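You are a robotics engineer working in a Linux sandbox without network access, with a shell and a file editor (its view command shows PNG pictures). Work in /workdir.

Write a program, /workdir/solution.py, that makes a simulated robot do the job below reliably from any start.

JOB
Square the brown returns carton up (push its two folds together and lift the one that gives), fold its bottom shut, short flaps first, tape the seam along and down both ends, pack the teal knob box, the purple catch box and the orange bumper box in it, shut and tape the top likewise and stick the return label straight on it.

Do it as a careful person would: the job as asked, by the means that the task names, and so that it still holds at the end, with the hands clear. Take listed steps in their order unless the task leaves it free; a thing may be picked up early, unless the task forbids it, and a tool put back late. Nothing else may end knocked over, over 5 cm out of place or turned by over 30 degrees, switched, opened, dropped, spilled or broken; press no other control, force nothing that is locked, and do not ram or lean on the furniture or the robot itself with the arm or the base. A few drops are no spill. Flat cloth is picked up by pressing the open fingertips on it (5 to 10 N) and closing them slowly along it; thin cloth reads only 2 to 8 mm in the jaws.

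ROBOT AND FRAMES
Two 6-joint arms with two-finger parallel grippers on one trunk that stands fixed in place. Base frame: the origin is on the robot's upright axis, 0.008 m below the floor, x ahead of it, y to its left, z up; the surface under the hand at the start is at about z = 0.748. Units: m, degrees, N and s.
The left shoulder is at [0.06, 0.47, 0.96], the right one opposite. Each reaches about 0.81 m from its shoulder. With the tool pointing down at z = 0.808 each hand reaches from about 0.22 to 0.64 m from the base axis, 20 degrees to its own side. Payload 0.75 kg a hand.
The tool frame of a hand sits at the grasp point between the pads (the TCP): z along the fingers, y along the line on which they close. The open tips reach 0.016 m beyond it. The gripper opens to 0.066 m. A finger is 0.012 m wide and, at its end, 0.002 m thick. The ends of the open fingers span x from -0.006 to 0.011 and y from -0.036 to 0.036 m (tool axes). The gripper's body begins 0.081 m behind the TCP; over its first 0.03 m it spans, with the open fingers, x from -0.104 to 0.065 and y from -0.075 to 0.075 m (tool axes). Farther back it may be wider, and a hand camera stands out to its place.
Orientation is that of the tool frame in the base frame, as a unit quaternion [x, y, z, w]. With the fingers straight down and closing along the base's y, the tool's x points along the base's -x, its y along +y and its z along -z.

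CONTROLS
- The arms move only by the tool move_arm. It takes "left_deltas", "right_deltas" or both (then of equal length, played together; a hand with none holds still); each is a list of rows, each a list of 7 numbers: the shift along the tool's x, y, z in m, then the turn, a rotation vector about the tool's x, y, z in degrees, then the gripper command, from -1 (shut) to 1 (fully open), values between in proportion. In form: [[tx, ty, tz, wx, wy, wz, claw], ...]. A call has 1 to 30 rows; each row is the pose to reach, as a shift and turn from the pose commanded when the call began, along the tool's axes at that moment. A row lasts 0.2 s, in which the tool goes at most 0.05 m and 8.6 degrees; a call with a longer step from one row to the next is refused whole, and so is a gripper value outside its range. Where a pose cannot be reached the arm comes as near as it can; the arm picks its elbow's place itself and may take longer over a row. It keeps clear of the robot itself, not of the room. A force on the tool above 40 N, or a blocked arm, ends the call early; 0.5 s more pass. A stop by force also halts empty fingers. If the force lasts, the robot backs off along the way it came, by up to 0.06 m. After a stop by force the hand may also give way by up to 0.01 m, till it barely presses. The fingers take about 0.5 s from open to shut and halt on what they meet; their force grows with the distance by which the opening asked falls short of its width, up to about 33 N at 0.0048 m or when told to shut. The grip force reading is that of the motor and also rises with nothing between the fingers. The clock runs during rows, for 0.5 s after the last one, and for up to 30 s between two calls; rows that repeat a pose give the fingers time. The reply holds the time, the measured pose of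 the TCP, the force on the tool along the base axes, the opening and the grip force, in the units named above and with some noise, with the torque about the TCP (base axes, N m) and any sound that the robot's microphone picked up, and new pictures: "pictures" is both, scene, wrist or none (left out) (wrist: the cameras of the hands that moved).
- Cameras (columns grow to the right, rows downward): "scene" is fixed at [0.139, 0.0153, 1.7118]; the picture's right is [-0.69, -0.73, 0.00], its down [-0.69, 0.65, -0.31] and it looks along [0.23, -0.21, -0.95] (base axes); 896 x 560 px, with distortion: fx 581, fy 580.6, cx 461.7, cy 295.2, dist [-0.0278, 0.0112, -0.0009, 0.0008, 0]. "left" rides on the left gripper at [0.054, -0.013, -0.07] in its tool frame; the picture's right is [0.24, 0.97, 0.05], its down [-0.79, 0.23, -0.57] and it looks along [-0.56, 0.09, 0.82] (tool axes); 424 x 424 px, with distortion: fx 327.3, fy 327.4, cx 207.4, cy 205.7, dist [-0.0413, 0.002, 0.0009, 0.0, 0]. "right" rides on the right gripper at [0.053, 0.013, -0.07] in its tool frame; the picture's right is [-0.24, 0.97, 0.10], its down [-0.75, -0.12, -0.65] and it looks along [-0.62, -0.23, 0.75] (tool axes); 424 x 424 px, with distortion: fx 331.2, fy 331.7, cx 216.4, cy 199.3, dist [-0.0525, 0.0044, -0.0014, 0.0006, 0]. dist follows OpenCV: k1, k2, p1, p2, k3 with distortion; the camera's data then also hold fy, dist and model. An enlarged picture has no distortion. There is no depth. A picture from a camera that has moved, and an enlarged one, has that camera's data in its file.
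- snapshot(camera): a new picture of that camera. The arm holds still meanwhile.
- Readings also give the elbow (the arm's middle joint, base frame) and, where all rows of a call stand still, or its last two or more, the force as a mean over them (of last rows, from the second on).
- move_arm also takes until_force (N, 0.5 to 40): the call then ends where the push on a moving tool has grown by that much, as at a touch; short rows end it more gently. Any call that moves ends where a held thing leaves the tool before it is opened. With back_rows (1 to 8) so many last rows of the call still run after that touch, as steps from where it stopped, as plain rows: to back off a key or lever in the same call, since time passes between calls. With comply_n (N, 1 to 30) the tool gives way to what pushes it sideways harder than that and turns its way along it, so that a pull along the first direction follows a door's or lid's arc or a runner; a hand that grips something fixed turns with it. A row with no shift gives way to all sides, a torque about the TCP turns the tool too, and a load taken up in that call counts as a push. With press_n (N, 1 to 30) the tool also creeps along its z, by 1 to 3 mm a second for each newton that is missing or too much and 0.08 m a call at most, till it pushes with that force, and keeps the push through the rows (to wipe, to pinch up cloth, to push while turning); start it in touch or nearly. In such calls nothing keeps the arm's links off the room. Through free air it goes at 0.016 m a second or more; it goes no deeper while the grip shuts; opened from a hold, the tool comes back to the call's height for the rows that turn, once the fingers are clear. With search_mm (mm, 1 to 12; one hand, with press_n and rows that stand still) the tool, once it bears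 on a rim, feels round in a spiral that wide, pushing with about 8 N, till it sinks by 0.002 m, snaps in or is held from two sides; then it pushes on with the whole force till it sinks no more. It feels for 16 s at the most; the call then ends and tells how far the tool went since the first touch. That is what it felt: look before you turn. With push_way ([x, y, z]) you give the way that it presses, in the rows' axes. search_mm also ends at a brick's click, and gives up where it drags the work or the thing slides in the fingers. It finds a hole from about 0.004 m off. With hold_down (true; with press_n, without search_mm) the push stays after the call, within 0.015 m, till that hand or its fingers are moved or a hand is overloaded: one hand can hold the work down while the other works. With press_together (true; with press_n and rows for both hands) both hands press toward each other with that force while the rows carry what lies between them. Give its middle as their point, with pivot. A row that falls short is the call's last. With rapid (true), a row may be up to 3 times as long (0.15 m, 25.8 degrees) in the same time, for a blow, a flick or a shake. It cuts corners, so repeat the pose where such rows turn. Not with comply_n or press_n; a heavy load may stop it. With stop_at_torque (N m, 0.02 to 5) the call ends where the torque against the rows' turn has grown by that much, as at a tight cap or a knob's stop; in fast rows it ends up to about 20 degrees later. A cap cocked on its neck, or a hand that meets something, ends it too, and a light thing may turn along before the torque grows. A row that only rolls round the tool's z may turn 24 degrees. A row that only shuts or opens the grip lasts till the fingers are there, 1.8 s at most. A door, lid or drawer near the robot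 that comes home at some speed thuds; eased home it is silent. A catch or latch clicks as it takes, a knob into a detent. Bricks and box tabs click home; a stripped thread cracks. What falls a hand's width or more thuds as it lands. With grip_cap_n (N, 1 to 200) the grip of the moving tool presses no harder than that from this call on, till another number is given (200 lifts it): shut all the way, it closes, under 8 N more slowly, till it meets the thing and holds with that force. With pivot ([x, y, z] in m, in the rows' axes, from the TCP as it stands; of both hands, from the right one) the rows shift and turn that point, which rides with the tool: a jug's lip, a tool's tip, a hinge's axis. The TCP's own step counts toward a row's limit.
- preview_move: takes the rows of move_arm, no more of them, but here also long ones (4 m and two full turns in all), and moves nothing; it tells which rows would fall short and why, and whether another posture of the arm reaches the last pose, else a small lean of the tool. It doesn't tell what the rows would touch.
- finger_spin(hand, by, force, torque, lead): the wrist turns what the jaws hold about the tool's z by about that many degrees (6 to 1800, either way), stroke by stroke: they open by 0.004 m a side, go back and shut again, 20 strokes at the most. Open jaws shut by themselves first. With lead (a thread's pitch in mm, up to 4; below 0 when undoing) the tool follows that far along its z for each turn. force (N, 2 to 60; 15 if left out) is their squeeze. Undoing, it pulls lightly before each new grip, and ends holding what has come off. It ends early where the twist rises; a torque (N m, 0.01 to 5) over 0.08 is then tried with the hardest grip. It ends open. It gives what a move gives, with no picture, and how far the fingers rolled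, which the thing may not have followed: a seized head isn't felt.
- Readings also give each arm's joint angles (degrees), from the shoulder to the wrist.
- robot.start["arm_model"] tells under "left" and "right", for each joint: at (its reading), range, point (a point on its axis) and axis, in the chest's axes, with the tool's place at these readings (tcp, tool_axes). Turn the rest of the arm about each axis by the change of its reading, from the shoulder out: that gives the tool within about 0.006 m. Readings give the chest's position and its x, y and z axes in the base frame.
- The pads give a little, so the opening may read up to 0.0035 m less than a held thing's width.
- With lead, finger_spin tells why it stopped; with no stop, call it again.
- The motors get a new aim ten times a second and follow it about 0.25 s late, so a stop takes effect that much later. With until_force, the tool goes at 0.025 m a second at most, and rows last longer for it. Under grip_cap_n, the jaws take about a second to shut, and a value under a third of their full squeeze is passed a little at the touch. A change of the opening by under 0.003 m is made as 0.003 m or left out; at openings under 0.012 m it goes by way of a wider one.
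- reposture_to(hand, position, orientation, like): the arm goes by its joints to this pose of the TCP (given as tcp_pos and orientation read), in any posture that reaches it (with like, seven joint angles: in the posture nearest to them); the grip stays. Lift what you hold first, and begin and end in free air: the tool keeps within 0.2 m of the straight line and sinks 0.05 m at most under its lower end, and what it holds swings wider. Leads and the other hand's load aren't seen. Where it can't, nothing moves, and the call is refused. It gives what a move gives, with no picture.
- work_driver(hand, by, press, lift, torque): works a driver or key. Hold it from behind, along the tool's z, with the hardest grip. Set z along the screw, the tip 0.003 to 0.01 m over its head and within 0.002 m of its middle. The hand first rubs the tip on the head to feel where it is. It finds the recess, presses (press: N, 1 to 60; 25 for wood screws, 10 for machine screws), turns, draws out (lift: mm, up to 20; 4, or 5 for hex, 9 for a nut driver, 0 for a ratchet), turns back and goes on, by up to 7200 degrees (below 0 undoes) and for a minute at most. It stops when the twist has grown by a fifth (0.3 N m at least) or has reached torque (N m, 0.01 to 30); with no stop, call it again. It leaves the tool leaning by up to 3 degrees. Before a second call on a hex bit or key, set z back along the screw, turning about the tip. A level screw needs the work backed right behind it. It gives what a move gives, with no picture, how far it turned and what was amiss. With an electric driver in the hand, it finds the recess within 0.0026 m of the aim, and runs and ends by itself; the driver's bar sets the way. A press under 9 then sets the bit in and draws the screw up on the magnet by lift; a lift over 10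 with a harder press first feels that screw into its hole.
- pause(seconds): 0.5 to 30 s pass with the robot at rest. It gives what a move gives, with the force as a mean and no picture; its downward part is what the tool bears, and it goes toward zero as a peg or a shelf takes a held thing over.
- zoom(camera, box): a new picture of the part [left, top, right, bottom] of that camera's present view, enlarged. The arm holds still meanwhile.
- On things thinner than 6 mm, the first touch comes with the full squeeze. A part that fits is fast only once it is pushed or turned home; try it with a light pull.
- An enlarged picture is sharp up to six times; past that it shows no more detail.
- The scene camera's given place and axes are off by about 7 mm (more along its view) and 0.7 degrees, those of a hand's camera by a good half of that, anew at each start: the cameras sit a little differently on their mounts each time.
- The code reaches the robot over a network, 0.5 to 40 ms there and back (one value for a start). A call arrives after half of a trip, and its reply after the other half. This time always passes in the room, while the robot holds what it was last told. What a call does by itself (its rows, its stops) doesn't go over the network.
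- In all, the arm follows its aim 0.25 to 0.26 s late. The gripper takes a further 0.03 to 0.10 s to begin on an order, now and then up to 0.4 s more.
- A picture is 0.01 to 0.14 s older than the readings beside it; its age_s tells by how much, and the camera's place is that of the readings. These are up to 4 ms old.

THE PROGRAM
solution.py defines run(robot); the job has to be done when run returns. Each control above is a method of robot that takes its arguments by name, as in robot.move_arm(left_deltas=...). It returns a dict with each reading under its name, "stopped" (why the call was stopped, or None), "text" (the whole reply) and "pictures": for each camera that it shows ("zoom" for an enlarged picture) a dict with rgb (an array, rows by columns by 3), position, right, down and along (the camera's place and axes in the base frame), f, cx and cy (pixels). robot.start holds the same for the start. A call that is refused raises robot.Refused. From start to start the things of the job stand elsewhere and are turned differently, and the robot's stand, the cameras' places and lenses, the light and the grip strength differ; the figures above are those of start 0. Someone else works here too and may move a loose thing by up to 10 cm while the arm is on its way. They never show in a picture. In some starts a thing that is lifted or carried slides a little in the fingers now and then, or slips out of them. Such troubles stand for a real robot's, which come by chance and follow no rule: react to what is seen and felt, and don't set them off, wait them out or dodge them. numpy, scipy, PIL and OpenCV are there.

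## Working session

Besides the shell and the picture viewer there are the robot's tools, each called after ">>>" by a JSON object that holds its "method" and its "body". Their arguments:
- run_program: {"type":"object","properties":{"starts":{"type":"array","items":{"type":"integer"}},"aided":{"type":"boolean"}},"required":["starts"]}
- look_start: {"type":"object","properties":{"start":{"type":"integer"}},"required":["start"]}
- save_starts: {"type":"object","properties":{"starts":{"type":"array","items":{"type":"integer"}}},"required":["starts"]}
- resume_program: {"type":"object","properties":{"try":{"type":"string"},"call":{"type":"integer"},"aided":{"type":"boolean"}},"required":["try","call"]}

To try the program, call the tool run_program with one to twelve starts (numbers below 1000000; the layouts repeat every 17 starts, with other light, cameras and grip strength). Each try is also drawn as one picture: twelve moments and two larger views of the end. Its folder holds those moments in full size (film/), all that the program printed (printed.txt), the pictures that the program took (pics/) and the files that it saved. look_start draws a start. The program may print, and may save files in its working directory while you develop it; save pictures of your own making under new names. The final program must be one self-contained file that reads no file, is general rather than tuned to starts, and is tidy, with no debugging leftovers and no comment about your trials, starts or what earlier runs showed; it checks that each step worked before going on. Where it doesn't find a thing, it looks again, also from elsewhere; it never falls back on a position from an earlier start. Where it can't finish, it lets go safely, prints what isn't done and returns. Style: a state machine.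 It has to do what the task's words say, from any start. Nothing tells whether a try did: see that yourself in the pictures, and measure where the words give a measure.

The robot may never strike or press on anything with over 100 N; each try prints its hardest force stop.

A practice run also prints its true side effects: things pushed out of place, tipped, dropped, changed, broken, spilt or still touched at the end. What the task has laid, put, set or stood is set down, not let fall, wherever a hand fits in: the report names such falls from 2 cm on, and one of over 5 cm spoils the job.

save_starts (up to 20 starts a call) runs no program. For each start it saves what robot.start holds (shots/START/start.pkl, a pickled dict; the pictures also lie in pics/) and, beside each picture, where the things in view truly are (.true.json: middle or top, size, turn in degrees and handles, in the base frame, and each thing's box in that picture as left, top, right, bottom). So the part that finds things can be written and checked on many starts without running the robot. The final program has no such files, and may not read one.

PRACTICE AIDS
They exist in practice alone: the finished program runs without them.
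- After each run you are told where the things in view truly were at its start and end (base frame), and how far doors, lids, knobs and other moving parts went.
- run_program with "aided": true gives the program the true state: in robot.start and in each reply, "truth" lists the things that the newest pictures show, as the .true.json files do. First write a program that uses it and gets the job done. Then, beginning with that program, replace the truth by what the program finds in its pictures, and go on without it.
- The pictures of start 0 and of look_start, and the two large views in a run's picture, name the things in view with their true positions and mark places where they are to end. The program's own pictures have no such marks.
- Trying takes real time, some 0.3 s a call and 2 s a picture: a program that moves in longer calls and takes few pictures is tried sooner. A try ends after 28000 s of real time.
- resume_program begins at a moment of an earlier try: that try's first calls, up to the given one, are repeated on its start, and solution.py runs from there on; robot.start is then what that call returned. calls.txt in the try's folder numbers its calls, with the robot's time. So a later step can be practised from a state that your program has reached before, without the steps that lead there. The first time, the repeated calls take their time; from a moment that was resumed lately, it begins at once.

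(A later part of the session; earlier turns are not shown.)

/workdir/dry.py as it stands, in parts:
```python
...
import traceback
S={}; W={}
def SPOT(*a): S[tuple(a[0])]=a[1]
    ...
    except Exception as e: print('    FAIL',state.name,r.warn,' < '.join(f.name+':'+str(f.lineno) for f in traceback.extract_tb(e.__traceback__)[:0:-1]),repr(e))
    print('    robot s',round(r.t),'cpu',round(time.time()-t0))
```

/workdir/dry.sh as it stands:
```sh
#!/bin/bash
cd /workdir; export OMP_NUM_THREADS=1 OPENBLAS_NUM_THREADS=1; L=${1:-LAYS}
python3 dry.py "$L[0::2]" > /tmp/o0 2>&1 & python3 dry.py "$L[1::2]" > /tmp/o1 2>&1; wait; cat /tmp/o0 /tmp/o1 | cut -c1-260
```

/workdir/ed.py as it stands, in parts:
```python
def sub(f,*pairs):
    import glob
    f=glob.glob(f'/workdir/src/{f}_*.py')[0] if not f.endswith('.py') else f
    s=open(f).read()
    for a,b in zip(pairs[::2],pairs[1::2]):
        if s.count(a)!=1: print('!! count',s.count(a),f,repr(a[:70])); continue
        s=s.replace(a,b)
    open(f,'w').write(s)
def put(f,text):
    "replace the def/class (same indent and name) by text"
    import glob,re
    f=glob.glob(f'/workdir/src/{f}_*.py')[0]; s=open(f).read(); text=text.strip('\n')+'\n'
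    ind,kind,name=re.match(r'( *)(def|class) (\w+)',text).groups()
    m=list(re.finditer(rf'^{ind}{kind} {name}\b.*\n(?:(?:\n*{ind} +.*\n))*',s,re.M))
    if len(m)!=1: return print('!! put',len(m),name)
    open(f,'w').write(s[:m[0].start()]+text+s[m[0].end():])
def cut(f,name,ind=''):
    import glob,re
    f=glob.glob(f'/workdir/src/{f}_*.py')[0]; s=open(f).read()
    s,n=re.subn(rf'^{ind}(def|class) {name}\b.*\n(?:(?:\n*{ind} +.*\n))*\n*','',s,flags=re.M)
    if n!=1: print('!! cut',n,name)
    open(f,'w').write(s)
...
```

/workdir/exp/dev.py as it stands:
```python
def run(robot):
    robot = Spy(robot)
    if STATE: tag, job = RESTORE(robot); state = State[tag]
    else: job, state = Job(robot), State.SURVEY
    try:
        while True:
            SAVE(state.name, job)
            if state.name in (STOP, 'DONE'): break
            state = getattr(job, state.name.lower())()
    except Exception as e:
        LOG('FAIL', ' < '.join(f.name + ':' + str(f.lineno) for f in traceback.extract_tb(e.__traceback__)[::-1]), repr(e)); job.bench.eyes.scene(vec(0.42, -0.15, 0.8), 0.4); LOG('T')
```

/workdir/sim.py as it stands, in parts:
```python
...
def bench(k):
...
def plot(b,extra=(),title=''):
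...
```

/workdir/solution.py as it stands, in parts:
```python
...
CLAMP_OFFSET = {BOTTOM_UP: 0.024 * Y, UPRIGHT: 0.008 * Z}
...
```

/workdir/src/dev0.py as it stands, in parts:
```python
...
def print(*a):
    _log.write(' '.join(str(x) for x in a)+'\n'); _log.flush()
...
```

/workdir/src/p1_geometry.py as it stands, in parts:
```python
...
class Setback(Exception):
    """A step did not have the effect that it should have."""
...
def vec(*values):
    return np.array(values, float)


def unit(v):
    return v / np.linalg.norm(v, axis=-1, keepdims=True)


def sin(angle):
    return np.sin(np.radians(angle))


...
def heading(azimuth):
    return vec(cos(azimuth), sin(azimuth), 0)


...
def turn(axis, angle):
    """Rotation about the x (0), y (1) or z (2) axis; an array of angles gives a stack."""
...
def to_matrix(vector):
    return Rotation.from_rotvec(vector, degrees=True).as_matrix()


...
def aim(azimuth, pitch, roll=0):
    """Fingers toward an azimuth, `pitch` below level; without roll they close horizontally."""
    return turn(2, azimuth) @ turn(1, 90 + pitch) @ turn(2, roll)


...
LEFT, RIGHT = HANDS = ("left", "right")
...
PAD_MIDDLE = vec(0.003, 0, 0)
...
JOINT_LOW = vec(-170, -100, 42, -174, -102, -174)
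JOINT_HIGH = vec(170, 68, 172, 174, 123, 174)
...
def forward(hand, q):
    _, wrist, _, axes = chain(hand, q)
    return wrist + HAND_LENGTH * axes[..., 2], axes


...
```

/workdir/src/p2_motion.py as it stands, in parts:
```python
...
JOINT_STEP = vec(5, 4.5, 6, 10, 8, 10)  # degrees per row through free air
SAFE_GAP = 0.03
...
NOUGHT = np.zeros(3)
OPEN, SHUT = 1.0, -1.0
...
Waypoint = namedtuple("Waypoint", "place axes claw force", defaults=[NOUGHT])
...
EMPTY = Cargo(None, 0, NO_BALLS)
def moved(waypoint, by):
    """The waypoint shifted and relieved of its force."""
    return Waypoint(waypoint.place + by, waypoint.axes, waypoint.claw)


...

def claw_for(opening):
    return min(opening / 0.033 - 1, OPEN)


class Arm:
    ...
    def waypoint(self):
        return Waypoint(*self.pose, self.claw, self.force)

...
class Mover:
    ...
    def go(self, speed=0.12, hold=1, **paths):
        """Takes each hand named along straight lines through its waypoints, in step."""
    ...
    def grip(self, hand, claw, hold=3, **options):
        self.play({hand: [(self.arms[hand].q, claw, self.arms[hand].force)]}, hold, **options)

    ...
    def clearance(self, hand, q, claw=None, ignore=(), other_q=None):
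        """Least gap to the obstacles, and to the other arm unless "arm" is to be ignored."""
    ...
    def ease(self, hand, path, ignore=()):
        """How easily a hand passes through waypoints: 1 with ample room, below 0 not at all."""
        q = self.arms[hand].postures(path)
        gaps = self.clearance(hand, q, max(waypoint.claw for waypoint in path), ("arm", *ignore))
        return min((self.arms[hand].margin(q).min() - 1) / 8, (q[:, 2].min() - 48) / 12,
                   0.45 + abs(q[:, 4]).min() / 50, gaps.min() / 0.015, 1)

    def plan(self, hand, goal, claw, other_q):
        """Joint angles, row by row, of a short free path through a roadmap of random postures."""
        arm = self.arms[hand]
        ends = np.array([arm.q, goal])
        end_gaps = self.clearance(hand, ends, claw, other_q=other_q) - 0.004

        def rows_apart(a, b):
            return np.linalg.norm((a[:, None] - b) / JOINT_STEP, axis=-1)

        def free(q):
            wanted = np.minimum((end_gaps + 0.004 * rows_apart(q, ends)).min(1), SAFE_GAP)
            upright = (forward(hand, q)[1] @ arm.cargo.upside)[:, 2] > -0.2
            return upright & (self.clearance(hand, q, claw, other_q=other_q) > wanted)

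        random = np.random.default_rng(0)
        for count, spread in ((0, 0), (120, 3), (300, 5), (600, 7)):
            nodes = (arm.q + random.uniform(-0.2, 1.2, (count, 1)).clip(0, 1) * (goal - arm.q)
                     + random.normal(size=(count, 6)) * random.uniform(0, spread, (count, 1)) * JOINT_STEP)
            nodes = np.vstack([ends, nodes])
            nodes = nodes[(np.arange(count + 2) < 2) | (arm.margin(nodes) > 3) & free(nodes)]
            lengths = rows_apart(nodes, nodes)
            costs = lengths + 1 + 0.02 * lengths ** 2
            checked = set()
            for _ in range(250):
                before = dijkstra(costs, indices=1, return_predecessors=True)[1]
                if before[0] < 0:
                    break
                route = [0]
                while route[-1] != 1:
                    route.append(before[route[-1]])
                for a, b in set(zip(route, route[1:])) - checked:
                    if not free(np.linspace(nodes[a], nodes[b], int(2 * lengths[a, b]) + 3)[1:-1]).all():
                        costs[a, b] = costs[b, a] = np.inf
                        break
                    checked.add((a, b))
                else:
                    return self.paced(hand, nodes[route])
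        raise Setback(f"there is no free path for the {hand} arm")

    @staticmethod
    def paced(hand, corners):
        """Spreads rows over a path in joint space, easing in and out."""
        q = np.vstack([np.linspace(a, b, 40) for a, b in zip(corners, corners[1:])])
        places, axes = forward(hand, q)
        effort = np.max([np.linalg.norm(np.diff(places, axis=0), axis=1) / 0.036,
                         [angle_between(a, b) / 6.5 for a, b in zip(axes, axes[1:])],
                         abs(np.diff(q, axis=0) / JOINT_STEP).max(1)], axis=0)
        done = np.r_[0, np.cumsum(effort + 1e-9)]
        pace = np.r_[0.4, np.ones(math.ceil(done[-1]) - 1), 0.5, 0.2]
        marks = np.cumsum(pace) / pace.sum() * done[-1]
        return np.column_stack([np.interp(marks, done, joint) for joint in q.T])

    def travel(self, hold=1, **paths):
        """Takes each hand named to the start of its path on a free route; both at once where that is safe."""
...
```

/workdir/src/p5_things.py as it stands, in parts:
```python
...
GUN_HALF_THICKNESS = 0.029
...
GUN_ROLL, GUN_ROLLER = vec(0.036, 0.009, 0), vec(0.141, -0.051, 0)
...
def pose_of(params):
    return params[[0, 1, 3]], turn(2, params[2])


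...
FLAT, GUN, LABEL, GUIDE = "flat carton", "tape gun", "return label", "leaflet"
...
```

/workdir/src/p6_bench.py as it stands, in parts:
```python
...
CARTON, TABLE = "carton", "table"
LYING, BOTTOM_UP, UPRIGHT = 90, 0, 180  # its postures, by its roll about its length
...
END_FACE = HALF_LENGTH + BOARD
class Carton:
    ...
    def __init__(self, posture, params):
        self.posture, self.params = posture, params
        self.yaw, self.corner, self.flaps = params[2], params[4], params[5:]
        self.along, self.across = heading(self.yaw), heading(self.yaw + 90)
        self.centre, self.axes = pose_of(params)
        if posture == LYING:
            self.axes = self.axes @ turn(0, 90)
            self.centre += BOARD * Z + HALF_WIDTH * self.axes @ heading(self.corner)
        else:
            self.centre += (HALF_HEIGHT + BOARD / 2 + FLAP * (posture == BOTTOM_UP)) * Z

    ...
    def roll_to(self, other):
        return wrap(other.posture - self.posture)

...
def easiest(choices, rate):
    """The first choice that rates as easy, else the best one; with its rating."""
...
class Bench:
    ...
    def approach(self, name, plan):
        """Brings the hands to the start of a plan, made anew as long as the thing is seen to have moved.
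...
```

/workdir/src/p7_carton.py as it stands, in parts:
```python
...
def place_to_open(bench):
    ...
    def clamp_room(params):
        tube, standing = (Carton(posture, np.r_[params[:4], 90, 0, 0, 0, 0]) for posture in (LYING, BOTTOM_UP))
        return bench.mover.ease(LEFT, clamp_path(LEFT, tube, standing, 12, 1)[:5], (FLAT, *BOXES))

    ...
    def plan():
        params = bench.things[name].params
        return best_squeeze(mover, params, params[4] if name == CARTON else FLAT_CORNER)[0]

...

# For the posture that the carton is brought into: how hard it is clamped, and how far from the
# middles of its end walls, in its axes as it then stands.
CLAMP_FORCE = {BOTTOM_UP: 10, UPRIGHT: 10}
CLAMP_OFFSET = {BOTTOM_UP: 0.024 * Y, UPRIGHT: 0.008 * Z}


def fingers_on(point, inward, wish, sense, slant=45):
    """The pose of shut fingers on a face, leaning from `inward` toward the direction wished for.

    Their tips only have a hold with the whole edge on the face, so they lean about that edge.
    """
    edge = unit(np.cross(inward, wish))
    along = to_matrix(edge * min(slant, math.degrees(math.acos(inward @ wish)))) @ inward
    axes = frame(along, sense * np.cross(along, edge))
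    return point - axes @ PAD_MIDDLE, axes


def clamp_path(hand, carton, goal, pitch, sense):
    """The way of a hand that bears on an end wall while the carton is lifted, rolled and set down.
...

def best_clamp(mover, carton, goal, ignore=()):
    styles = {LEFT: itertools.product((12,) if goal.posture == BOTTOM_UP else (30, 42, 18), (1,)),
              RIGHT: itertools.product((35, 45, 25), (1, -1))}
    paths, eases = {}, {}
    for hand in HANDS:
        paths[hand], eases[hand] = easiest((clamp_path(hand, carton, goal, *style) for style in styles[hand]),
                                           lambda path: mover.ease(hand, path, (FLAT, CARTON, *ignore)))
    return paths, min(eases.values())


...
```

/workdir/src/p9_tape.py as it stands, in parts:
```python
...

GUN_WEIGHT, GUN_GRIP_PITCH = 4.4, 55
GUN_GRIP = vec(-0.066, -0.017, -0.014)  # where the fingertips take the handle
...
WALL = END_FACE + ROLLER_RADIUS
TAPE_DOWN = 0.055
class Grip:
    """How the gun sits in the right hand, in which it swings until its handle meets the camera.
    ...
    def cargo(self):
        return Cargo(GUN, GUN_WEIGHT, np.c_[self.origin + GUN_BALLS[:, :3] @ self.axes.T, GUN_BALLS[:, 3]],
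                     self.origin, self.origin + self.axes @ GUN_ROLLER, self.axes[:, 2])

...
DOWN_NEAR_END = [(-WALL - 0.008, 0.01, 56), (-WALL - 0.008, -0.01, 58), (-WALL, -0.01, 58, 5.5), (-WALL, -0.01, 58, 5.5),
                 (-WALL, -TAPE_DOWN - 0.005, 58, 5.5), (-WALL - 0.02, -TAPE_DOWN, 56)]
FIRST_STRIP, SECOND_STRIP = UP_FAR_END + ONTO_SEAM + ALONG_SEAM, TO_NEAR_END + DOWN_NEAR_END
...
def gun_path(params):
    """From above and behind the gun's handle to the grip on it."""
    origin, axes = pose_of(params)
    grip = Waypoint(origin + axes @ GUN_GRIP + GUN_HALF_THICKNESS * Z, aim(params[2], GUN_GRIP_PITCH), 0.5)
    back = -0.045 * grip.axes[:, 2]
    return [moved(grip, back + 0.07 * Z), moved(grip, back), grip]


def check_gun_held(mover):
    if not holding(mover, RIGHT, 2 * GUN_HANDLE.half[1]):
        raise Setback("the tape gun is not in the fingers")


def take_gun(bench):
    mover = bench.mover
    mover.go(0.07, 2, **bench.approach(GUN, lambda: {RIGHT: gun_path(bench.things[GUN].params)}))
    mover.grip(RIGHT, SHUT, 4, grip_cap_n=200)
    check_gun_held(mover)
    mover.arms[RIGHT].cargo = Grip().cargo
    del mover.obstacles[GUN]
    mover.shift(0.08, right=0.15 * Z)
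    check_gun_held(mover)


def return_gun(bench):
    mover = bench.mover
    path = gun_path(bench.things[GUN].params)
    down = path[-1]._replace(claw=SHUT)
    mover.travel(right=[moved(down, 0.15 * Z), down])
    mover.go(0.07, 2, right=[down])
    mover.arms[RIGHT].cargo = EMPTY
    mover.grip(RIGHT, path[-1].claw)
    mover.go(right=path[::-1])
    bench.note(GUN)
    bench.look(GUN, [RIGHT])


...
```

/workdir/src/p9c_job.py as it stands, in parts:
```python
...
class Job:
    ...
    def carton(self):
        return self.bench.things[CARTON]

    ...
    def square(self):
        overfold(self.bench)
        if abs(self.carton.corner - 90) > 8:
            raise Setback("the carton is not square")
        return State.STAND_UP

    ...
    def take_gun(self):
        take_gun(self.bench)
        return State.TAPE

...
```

```bash
cd /workdir && python3 - <<'E'
from ed import *
cut('p7','fingers_on')
put('p7','''def clamp_path(hand, carton, goal, swing, pitch, roll):
    """The way of a hand that bears on an end wall while the carton is lifted, rolled and set down.

    The shut right fingers are a pivot. The open left ones drive the roll; on the open tube they
    stand side by side across the wall, which keeps the tube square.
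    """
    spin, offset = carton.roll_to(goal), CLAMP_OFFSET[goal.posture]
    high = vec(*goal.centre[:2], goal.params[3] + 0.175)
    rolling_yaw = min(carton.yaw, -55)
    stations = [(carton.centre, carton.yaw, 0, 1), (vec(*carton.centre[:2], high[2] - 0.02), carton.yaw, 0, 0.7)]
    stations += [(high, rolling_yaw, share, 0) for share in np.linspace(0, 1, 9)]
    stations += [(high, (rolling_yaw + goal.yaw) / 2, 1, 0.4), (high - 0.02 * Z, goal.yaw, 1, 0.8),
                 (goal.centre + 0.001 * Z, goal.yaw, 1, 1)]
    path = []
    for centre, yaw, share, lean in stations:
        inward = heading(yaw + 180 * (hand == RIGHT))
        point = centre - (END_FACE + 0.002) * inward + turn(2, yaw) @ turn(0, (share - 1) * spin) @ offset
        if hand == RIGHT:
            axes = aim(np.clip(90 + swing, yaw + 140, yaw + 180), pitch, roll)
        elif carton.lying:
            axes = aim(yaw, lean * pitch) if share == 1 else aim(yaw + lean * swing, lean * 12, roll + share * spin)
        else:
            axes = aim(yaw + lean * swing, lean * pitch, roll + share * spin)
            point -= 0.034 * sin(lean * pitch) * inward
        path.append(Waypoint(point - axes @ PAD_MIDDLE, axes, OPEN if hand == LEFT else SHUT, CLAMP_FORCE * inward))
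    first, last = (moved(waypoint, -0.02 * unit(waypoint.force)) for waypoint in (path[0], path[-1]))
    return [moved(first, 0.07 * Z - 0.02 * unit(path[0].force)), first, moved(path[0], NOUGHT), *path,
            moved(path[-1], NOUGHT), last, moved(last, 0.05 * Z - 0.01 * unit(path[-1].force))]
''')
put('p7','''def best_clamp(mover, carton, goal, ignore=()):
    paths, eases = {}, {}
    for hand in HANDS:
        paths[hand], eases[hand] = easiest((clamp_path(hand, carton, goal, *style) for style in CLAMP_STYLES[hand]),
                                           lambda path: mover.ease(hand, path, (FLAT, CARTON, *ignore)))
    return paths, min(eases.values())
''')
sub('p7','''# For the posture that the carton is brought into: how hard it is clamped, and how far from the
# middles of its end walls, in its axes as it then stands.
CLAMP_FORCE = {BOTTOM_UP: 10, UPRIGHT: 10}
''','''CLAMP_FORCE = 10
CLAMP_STYLES = {LEFT: [(swing, pitch, 90) for pitch in (30, 42, 18) for swing in (0, 25, -25)],
                RIGHT: [(swing, pitch, roll) for pitch in (35, 45, 25) for swing in (0, 25) for roll in (0, 60, -60)]}
# For the posture that the carton is brought into: where it is clamped, from the middles of its
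# end walls and in its axes as it then stands.
''','''        return bench.mover.ease(LEFT, clamp_path(LEFT, tube, standing, 12, 1)[:5], (FLAT, *BOXES))''',
'''        return easiest((clamp_path(LEFT, tube, standing, *style)[:5] for style in CLAMP_STYLES[LEFT][:3]),
                       lambda path: bench.mover.ease(LEFT, path, (FLAT, *BOXES)))[1]''')
sub('p6','''        self.posture, self.params = posture, params
''','''        self.posture, self.params, self.lying = posture, params, posture == LYING
''')
put('p9','''def gun_path(mover, params):
    """From above the gun's handle down to the grip on it."""
    origin, axes = pose_of(params)
    grips = [Waypoint(origin + axes @ GUN_GRIP + GUN_HALF_THICKNESS * Z, aim(params[2], pitch), 0.5) for pitch in (55, 62, 70)]
    return easiest(([moved(grip, 0.1 * Z), moved(grip, 0.04 * Z), grip] for grip in grips),
                   lambda path: mover.ease(RIGHT, path, (GUN, TABLE, CARTON)))[0]
''')
sub('p9','GUN_WEIGHT, GUN_GRIP_PITCH = 4.4, 55','GUN_WEIGHT = 4.4','{RIGHT: gun_path(bench','{RIGHT: gun_path(mover, bench','path = gun_path(bench','path = gun_path(mover, bench',
'(-WALL - 0.02, -TAPE_DOWN, 56)]','(-WALL - 0.02, -TAPE_DOWN, 56), (-WALL - 0.02, 0.05, 52)]')
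sub('p2','''        random = np.random.default_rng(0)
        for count, spread in ((0, 0), (120, 3), (300, 5), (600, 7)):
            nodes = (arm.q + random.uniform(-0.2, 1.2, (count, 1)).clip(0, 1) * (goal - arm.q)
                     + random.normal(size=(count, 6)) * random.uniform(0, spread, (count, 1)) * JOINT_STEP)
''','''        random = np.random.default_rng(0)
        for count, spread in ((0, 0), (120, 3), (300, 5), (600, 7)):
            nodes = (arm.q + random.uniform(-0.2, 1.2, (count, 1)).clip(0, 1) * (goal - arm.q)
                     + random.normal(size=(count, 6)) * random.uniform(0, spread, (count, 1)) * JOINT_STEP)
            nodes[::2, 1] -= random.uniform(0, 8 * spread, count // 2)
''')
sub('dry.py',"    print('    robot s'","    IM.append(plot(b,title=f'{k} {state.name}'))\n    cv2.imwrite(f'v/lay{k}.png',IM[-1])\n    print('    robot s'",'S={}; W={}','S={}; W={}; IM=[]')
E
./dry.sh | grep -v "  spot\|robot s\|  shift\|  drag\|STICK"
```

```text
LAYOUT 0
    TAPE ['r: q3 44 q3=44@6 shoul 44@5b29'] 0
    TURN_OVER ['l: q3 104 q2=39@0 teal  -7@1b2'] 2
    FAIL PACK [] plan:263 < travel:288 < approach:235 < pick_box:35 < pack_box:126 < pack:101 Setback('there is no free path for the right arm')
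LAYOUT 2
    TAPE ['r: q3 45 q3=45@6 shoul 42@5b29'] 0
    FAIL RETURN_GUN [] plan:263 < travel:288 < return_gun:120 < return_gun:92 Setback('there is no free path for the right arm')
LAYOUT 4
    MAKE_ROOM ['l: q3 99 q2=32@1 retur -11@0b20'] 6
    OPEN_UP ['l: q3 123 q4=-157@0 shoul 1@1b15'] 0
    SQUARE ['l: q3 124 q3=145@2 shoul 1@0b15'] 0
    TAPE ['r: q3 45 q3=45@6 shoul 19@5b29'] 1
    FAIL RETURN_GUN [] plan:263 < travel:288 < return_gun:120 < return_gun:92 Setback('there is no free path for the right arm')
LAYOUT 6
    FAIL TAKE_GUN [] go:190 < go:17 < shift:197 < take_gun:112 < take_gun:84 Setback("a move is beyond the right arm's reach")
LAYOUT 9
    OPEN_UP ['l: q3 92 q2=41@0 teal  2@3b3'] 0
    TAPE ['r: q3 44 q3=44@6 shoul 29@5b29'] 1
    TURN_OVER ['l: q3 110 q2=28@0 shoul -3@0b6'] 2
    FAIL PACK [] plan:263 < travel:288 < approach:235 < pick_box:35 < pack_box:126 < pack:101 Setback('there is no free path for the right arm')
LAYOUT 12
    OPEN_UP ['l: q3 83 q2=47@0 teal  0@3b3'] 0
    SQUARE ['l: q3 84 q2=45@0 teal  4@0b2'] 0
    TAPE ['r: q3 46 q3=46@6 shoul 56@5b29'] 0
    FAIL RETURN_GUN [] go:190 < go:17 < return_gun:121 < return_gun:92 Setback("a move is beyond the right arm's reach")
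LAYOUT 1
    TAPE ['r: q3 48 q3=48@6 shoul 53@5b29'] 0
    FAIL RETURN_GUN [] plan:263 < travel:288 < return_gun:120 < return_gun:92 Setback('there is no free path for the right arm')
LAYOUT 3
    MAKE_ROOM ['l: q3 69 q2=50@1 retur 1@1b7'] 4
    TAPE ['r: q3 47 q3=47@6 shoul 24@5b29'] 1
    FAIL RETURN_GUN [] plan:263 < travel:288 < return_gun:120 < return_gun:92 Setback('there is no free path for the right arm')
LAYOUT 5
    OPEN_UP ['l: q3 48 q2=66@0 teal  -3@0b11'] 0
    STAND_UP ['l: q3 67 q2=51@1 teal  0@1b4'] 2
    TAPE ['r: q3 47 q3=47@6 shoul 54@5b29'] 0
    FAIL TURN_OVER [] shift_box:88 < clear_boxes:106 < set_up:37 < turn_over:96 Setback('there is no free spot for the teal knob box')
LAYOUT 7
    TAPE ['l: q3 50 q3=50@2 shoul 85@0b29', 'r: q3 47 q3=47@6 shoul 71@5b29'] 0
LAYOUT 10
    FAIL TAPE [] go:190 < go:17 < roll:149 < tape_seam:169 < tape:88 Setback("a move is beyond the right arm's reach")
LAYOUT 15
    OPEN_UP ['l: q3 70 q2=54@2 teal  -5@1b2'] 0
    SQUARE ['l: q3 72 q2=52@0 teal  -5@0b2'] 0
    STAND_UP ['r: q3 89 q2=44@1 teal  1@1b4'] 6
    TAPE ['r: q3 49 q3=49@6 shoul 34@5b29'] 0
    TURN_OVER ['r: q3 79 q2=44@1 teal  1@1b4', 'l: q3 108 q2=31@0 shoul -13@0b7'] 2
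    FAIL PACK [] shift_box:88 < pack_box:125 < pack:101 Setback('there is no free spot for the orange bumper box')
```

```bash
cd /workdir && python3 - <<'E'
from ed import *
put('p2','''    def plan(self, hand, goal, claw, other_q):
        """Joint angles, row by row, of a free route: random trees grown from both ends, then pulled taut."""
        arm = self.arms[hand]
        ends = np.array([arm.q, goal])
        end_gaps = self.clearance(hand, ends, claw, other_q=other_q) - 0.004
        random = np.random.default_rng(0)

        def reached(start, end):
            way = joint_line(start, end)
            wanted = np.minimum((end_gaps + 0.004 * rows_apart(way[:, None], ends)).min(1), SAFE_GAP)
            free = self.clearance(hand, way, claw, other_q=other_q) > wanted
            free &= (forward(hand, way)[1] @ arm.cargo.upside)[:, 2] > -0.2
            return end if free.all() else way[max(free.argmin() - 2, 0)]

        def grown(tree, target):
            route = min(tree, key=lambda route: rows_apart(route[-1], target))
            tree.append(route + [reached(route[-1], target)])
            return tree[-1][-1]

        trees, target = ([[arm.q]], [[goal]]), goal
        for attempt in range(1, 500):
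            meeting = grown(trees[1 - attempt % 2], target)
            if grown(trees[attempt % 2], meeting) is meeting:
                break
            spread = min(1 + attempt / 8, 7)
            target = arm.q + np.clip(random.uniform(-0.3, 1.3), 0, 1) * (goal - arm.q)
            target += random.normal(size=6) * random.uniform(0, spread) * JOINT_STEP
            target[1] -= random.uniform(0, 8 * spread)
            target = target.clip(JOINT_LOW + 8, JOINT_HIGH - 8)
        else:
            raise Setback(f"there is no free path for the {hand} arm")
        corners = trees[0][-1] + trees[1][-1][-2::-1]
        route = np.vstack([joint_line(a, b) for a, b in zip(corners, corners[1:])])
        for _ in range(60 * (attempt > 1)):
            first, last = np.sort(random.integers(-4, len(route) + 4, 2)).clip(0, len(route) - 1)
            if (reached(route[first], route[last]) == route[last]).all():
                route = np.vstack([route[:first], joint_line(route[first], route[last]), route[last + 1:]])
        return self.paced(hand, route)
''')
sub('p2','''def claw_for(''','''def rows_apart(q, other_q):
    return np.linalg.norm((q - other_q) / JOINT_STEP, axis=-1)


def joint_line(start, end):
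    return np.linspace(start, end, int(2 * rows_apart(start, end)) + 2)


def claw_for(''','''    def paced(hand, corners):''','''    def paced(hand, q):''','''        q = np.vstack([np.linspace(a, b, 40) for a, b in zip(corners, corners[1:])])
''','')
put('p9','''def take_gun(bench):
    mover = bench.mover
    mover.go(0.07, 2, **bench.approach(GUN, lambda: {RIGHT: gun_path(mover, bench.things[GUN].params)}))
    mover.grip(RIGHT, SHUT, 4, grip_cap_n=200)
    check_gun_held(mover)
    mover.arms[RIGHT].cargo = Grip().cargo
    del mover.obstacles[GUN]
    mover.go(0.08, right=gun_lift(mover.arms[RIGHT].waypoint, bench.things[GUN].params))
    check_gun_held(mover)
''')
sub('p9','''def check_gun_held''','''def gun_lift(grip, params):
    """From the grip on the lying gun, round its nose until it hangs in the fingers, and up."""
    origin, axes = pose_of(params)
    nose = origin + axes @ GUN_ROLLER
    swing = math.degrees(math.asin(-grip.axes[2, 2])) - Grip().params[3]
    path = [Waypoint(nose + to_matrix(angle * axes[:, 1]) @ (grip.place - nose), grip.axes, SHUT)
            for angle in np.linspace(0, swing, 4)]
    return path + [moved(path[-1], 0.05 * Z)]


def check_gun_held''','''    path = gun_path(mover, bench.things[GUN].params)
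    down = path[-1]._replace(claw=SHUT)
    mover.travel(right=[moved(down, 0.15 * Z), down])
    mover.go(0.07, 2, right=[down])
    mover.arms[RIGHT].cargo = EMPTY
''','''    cargo, mover.arms[RIGHT].cargo = mover.arms[RIGHT].cargo, EMPTY
    path = gun_path(mover, bench.things[GUN].params)
    mover.arms[RIGHT].cargo = cargo
    lowering = gun_lift(path[-1], bench.things[GUN].params)[::-1]
    mover.travel(right=lowering)
    mover.go(0.07, 2, right=lowering)
    mover.arms[RIGHT].cargo = EMPTY
''','(-WALL - 0.02, 0.05, 52)]','(-WALL - 0.015, 0.02, 48),\n                 (-WALL, 0.06, 35)]')
E
./dry.sh | grep -v "  spot\|  shift\|  drag\|STICK"; python3 -c "
import cv2,numpy as np
I=[cv2.imread(f'v/lay{k}.png') for k in (0,4,5,9,12,15)]
cv2.imwrite('v/a.jpg',np.vstack([np.hstack(I[:3]),np.hstack(I[3:])]))"
```

```text
LAYOUT 0
    TURN_OVER ['l: q3 104 q2=39@0 teal  -7@1b2'] 2
    PACK ['ARMS 0.003'] 1
    FAIL PACK [] plan:263 < travel:294 < approach:235 < pack_box:128 < pack:101 Setback('there is no free path for the right arm')
    robot s 383 cpu 14
LAYOUT 2
    TURN_OVER ['l: q3 108 q2=29@0 shoul 2@0b7'] 2
    PACK ['l: q3 138 q3=138@0 shoul -4@0b18'] 3
    robot s 757 cpu 20
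LAYOUT 4
    MAKE_ROOM ['l: q3 99 q2=32@1 retur -11@0b20'] 7
    OPEN_UP ['l: q3 123 q4=-157@0 shoul 1@1b15'] 0
    SQUARE ['l: q3 124 q3=145@2 shoul 1@0b15'] 0
    TURN_OVER ['l: q3 76 q2=48@0 shoul -4@1b11'] 2
    PACK ['l: q3 99 q2=27@0 retur -11@0b20'] 3
    robot s 757 cpu 32
LAYOUT 6
    TAKE_GUN ['r: q3 157 q6=-173@2 shoul -4@2b15 WIND'] 0
    FAIL RETURN_GUN [] go:198 < go:17 < return_gun:137 < return_gun:92 Setback("a move is beyond the right arm's reach")
    robot s 337 cpu 5
LAYOUT 9
    OPEN_UP ['l: q3 92 q2=41@0 teal  2@3b3'] 0
    TURN_OVER ['l: q3 109 q2=37@0 teal  -5@1b2'] 2
    PACK ['ARMS -0.002', 'r: q3 80 q2=44@1 shoul 3@1b15'] 1
    robot s 718 cpu 17
LAYOUT 12
    OPEN_UP ['l: q3 83 q2=47@0 teal  0@3b3'] 0
    SQUARE ['l: q3 84 q2=45@0 teal  4@0b2'] 0
    FAIL TAKE_GUN [] go:198 < go:17 < take_gun:123 < take_gun:84 Setback("a move is beyond the right arm's reach")
    robot s 283 cpu 4
LAYOUT 1
    PACK ['l: q3 63 q2=48@0 retur 1@0b20'] 7
    robot s 755 cpu 28
LAYOUT 3
    MAKE_ROOM ['l: q3 69 q2=50@1 retur 1@1b7'] 5
    TURN_OVER ['l: q3 110 q2=29@0 shoul -10@0b6'] 2
    PACK ['l: q3 84 q2=35@0 retur 2@0b20'] 15
    robot s 768 cpu 37
LAYOUT 5
    OPEN_UP ['l: q3 48 q2=66@0 teal  -3@0b11'] 0
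    STAND_UP ['l: q3 67 q2=51@1 teal  0@1b4'] 2
    FAIL TURN_OVER [] shift_box:88 < clear_boxes:106 < set_up:37 < turn_over:96 Setback('there is no free spot for the teal knob box')
    robot s 353 cpu 11
LAYOUT 7
    TAPE ['l: q3 49 q3=49@2 shoul 84@0b29', 'r: q3 48 q3=48@7 shoul 93@5b29'] 1
    robot s 779 cpu 20
LAYOUT 10
    STAND_UP ['l: q3 49 q2=64@3 shoul 77@3b29'] 2
    TAPE ['l: q3 48 q3=48@1 shoul 85@3b29', 'r: q3 45 q3=45@7 shoul 94@5b41'] 1
    robot s 759 cpu 20
LAYOUT 15
    OPEN_UP ['l: q3 70 q2=54@2 teal  -5@1b2'] 0
    SQUARE ['l: q3 72 q2=52@0 teal  -5@0b2'] 0
    STAND_UP ['r: q3 89 q2=44@1 teal  1@1b4'] 7
    TURN_OVER ['r: q3 79 q2=44@1 teal  1@1b4', 'l: q3 108 q2=31@0 shoul -13@0b7'] 2
    FAIL PACK [] shift_box:88 < pack_box:125 < pack:101 Setback('there is no free spot for the orange bumper box')
    robot s 500 cpu 21
```

View /workdir/v/a.jpg

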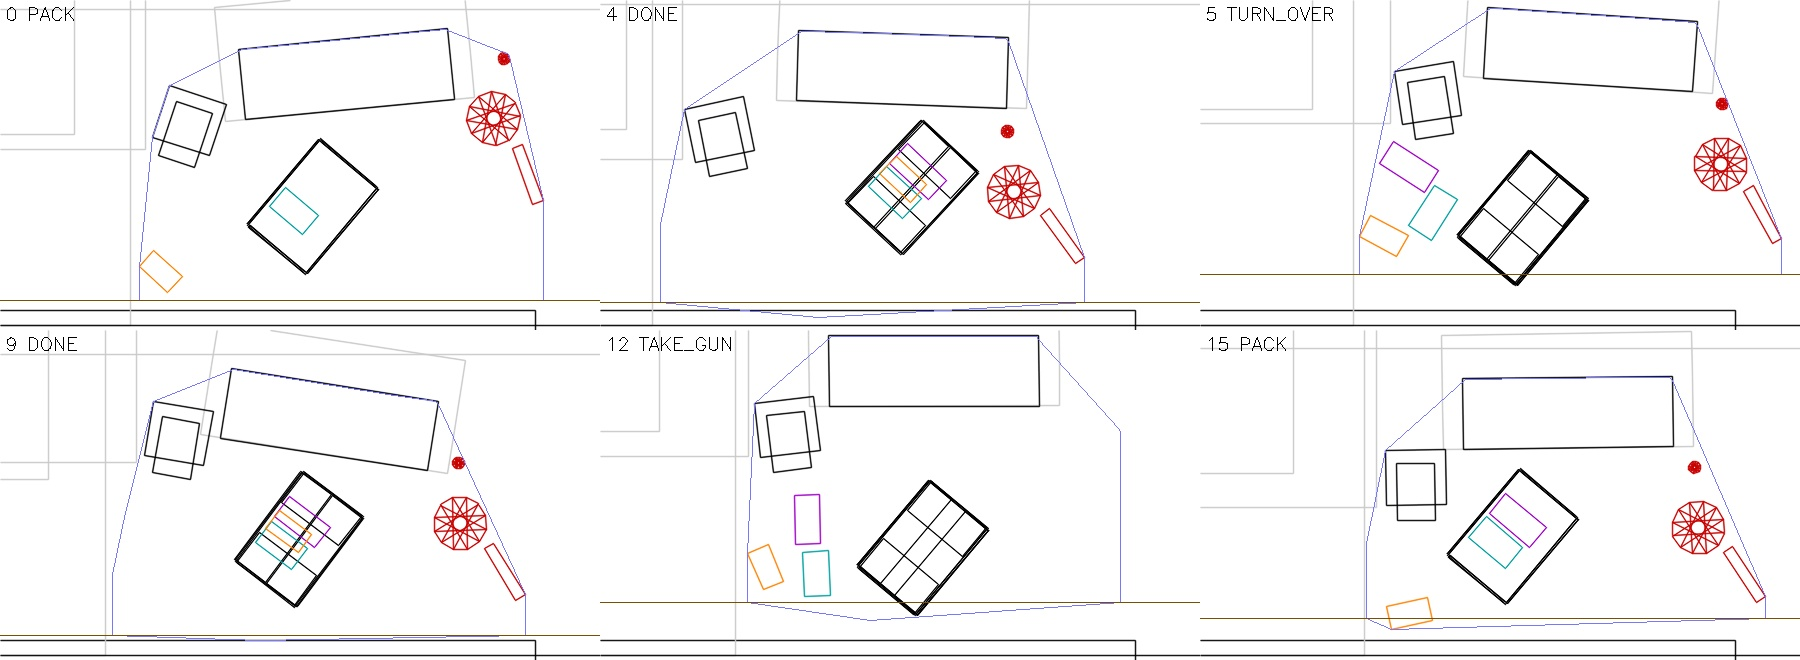

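```bash
cd /workdir && wc -l src/*.py && cat build.sh && ls runs | tail -20
```

```text
   156 src/dev0.py
    76 src/harness.py
   203 src/p1_geometry.py
   305 src/p2_motion.py
   210 src/p3_cameras.py
   151 src/p4_fitting.py
   191 src/p5_things.py
   244 src/p6_bench.py
   261 src/p7_carton.py
   131 src/p8_boxes.py
   186 src/p9_tape.py
    42 src/p9b_label.py
   117 src/p9c_job.py
  2273 total
#!/bin/bash
# build.sh STOPSTATE [state.pkl] [extra.py] -> solution.py (dev)
cd /workdir; cat src/p?_*.py src/p9?_*.py src/harness.py > solution.py
python3 -c "
import sys,zlib,base64
print('STATE =', repr(base64.b64encode(zlib.compress(open(sys.argv[1],'rb').read()))) if len(sys.argv)>1 and sys.argv[1]!='-' else None)" $2 >> solution.py
echo "STOP = '$1'" >> solution.py
cat exp/dev.py $3 >> solution.py; python3 -m py_compile solution.py
050_start0
050_start6
051_start0
052_start0
053_start0
054_start0
055_start0
056_start0
057_start0
058_start0
059_start1
059_start17
059_start4
059_start7
060_start17
061_start17
062_start0
062_start2
062_start4
062_start7
```

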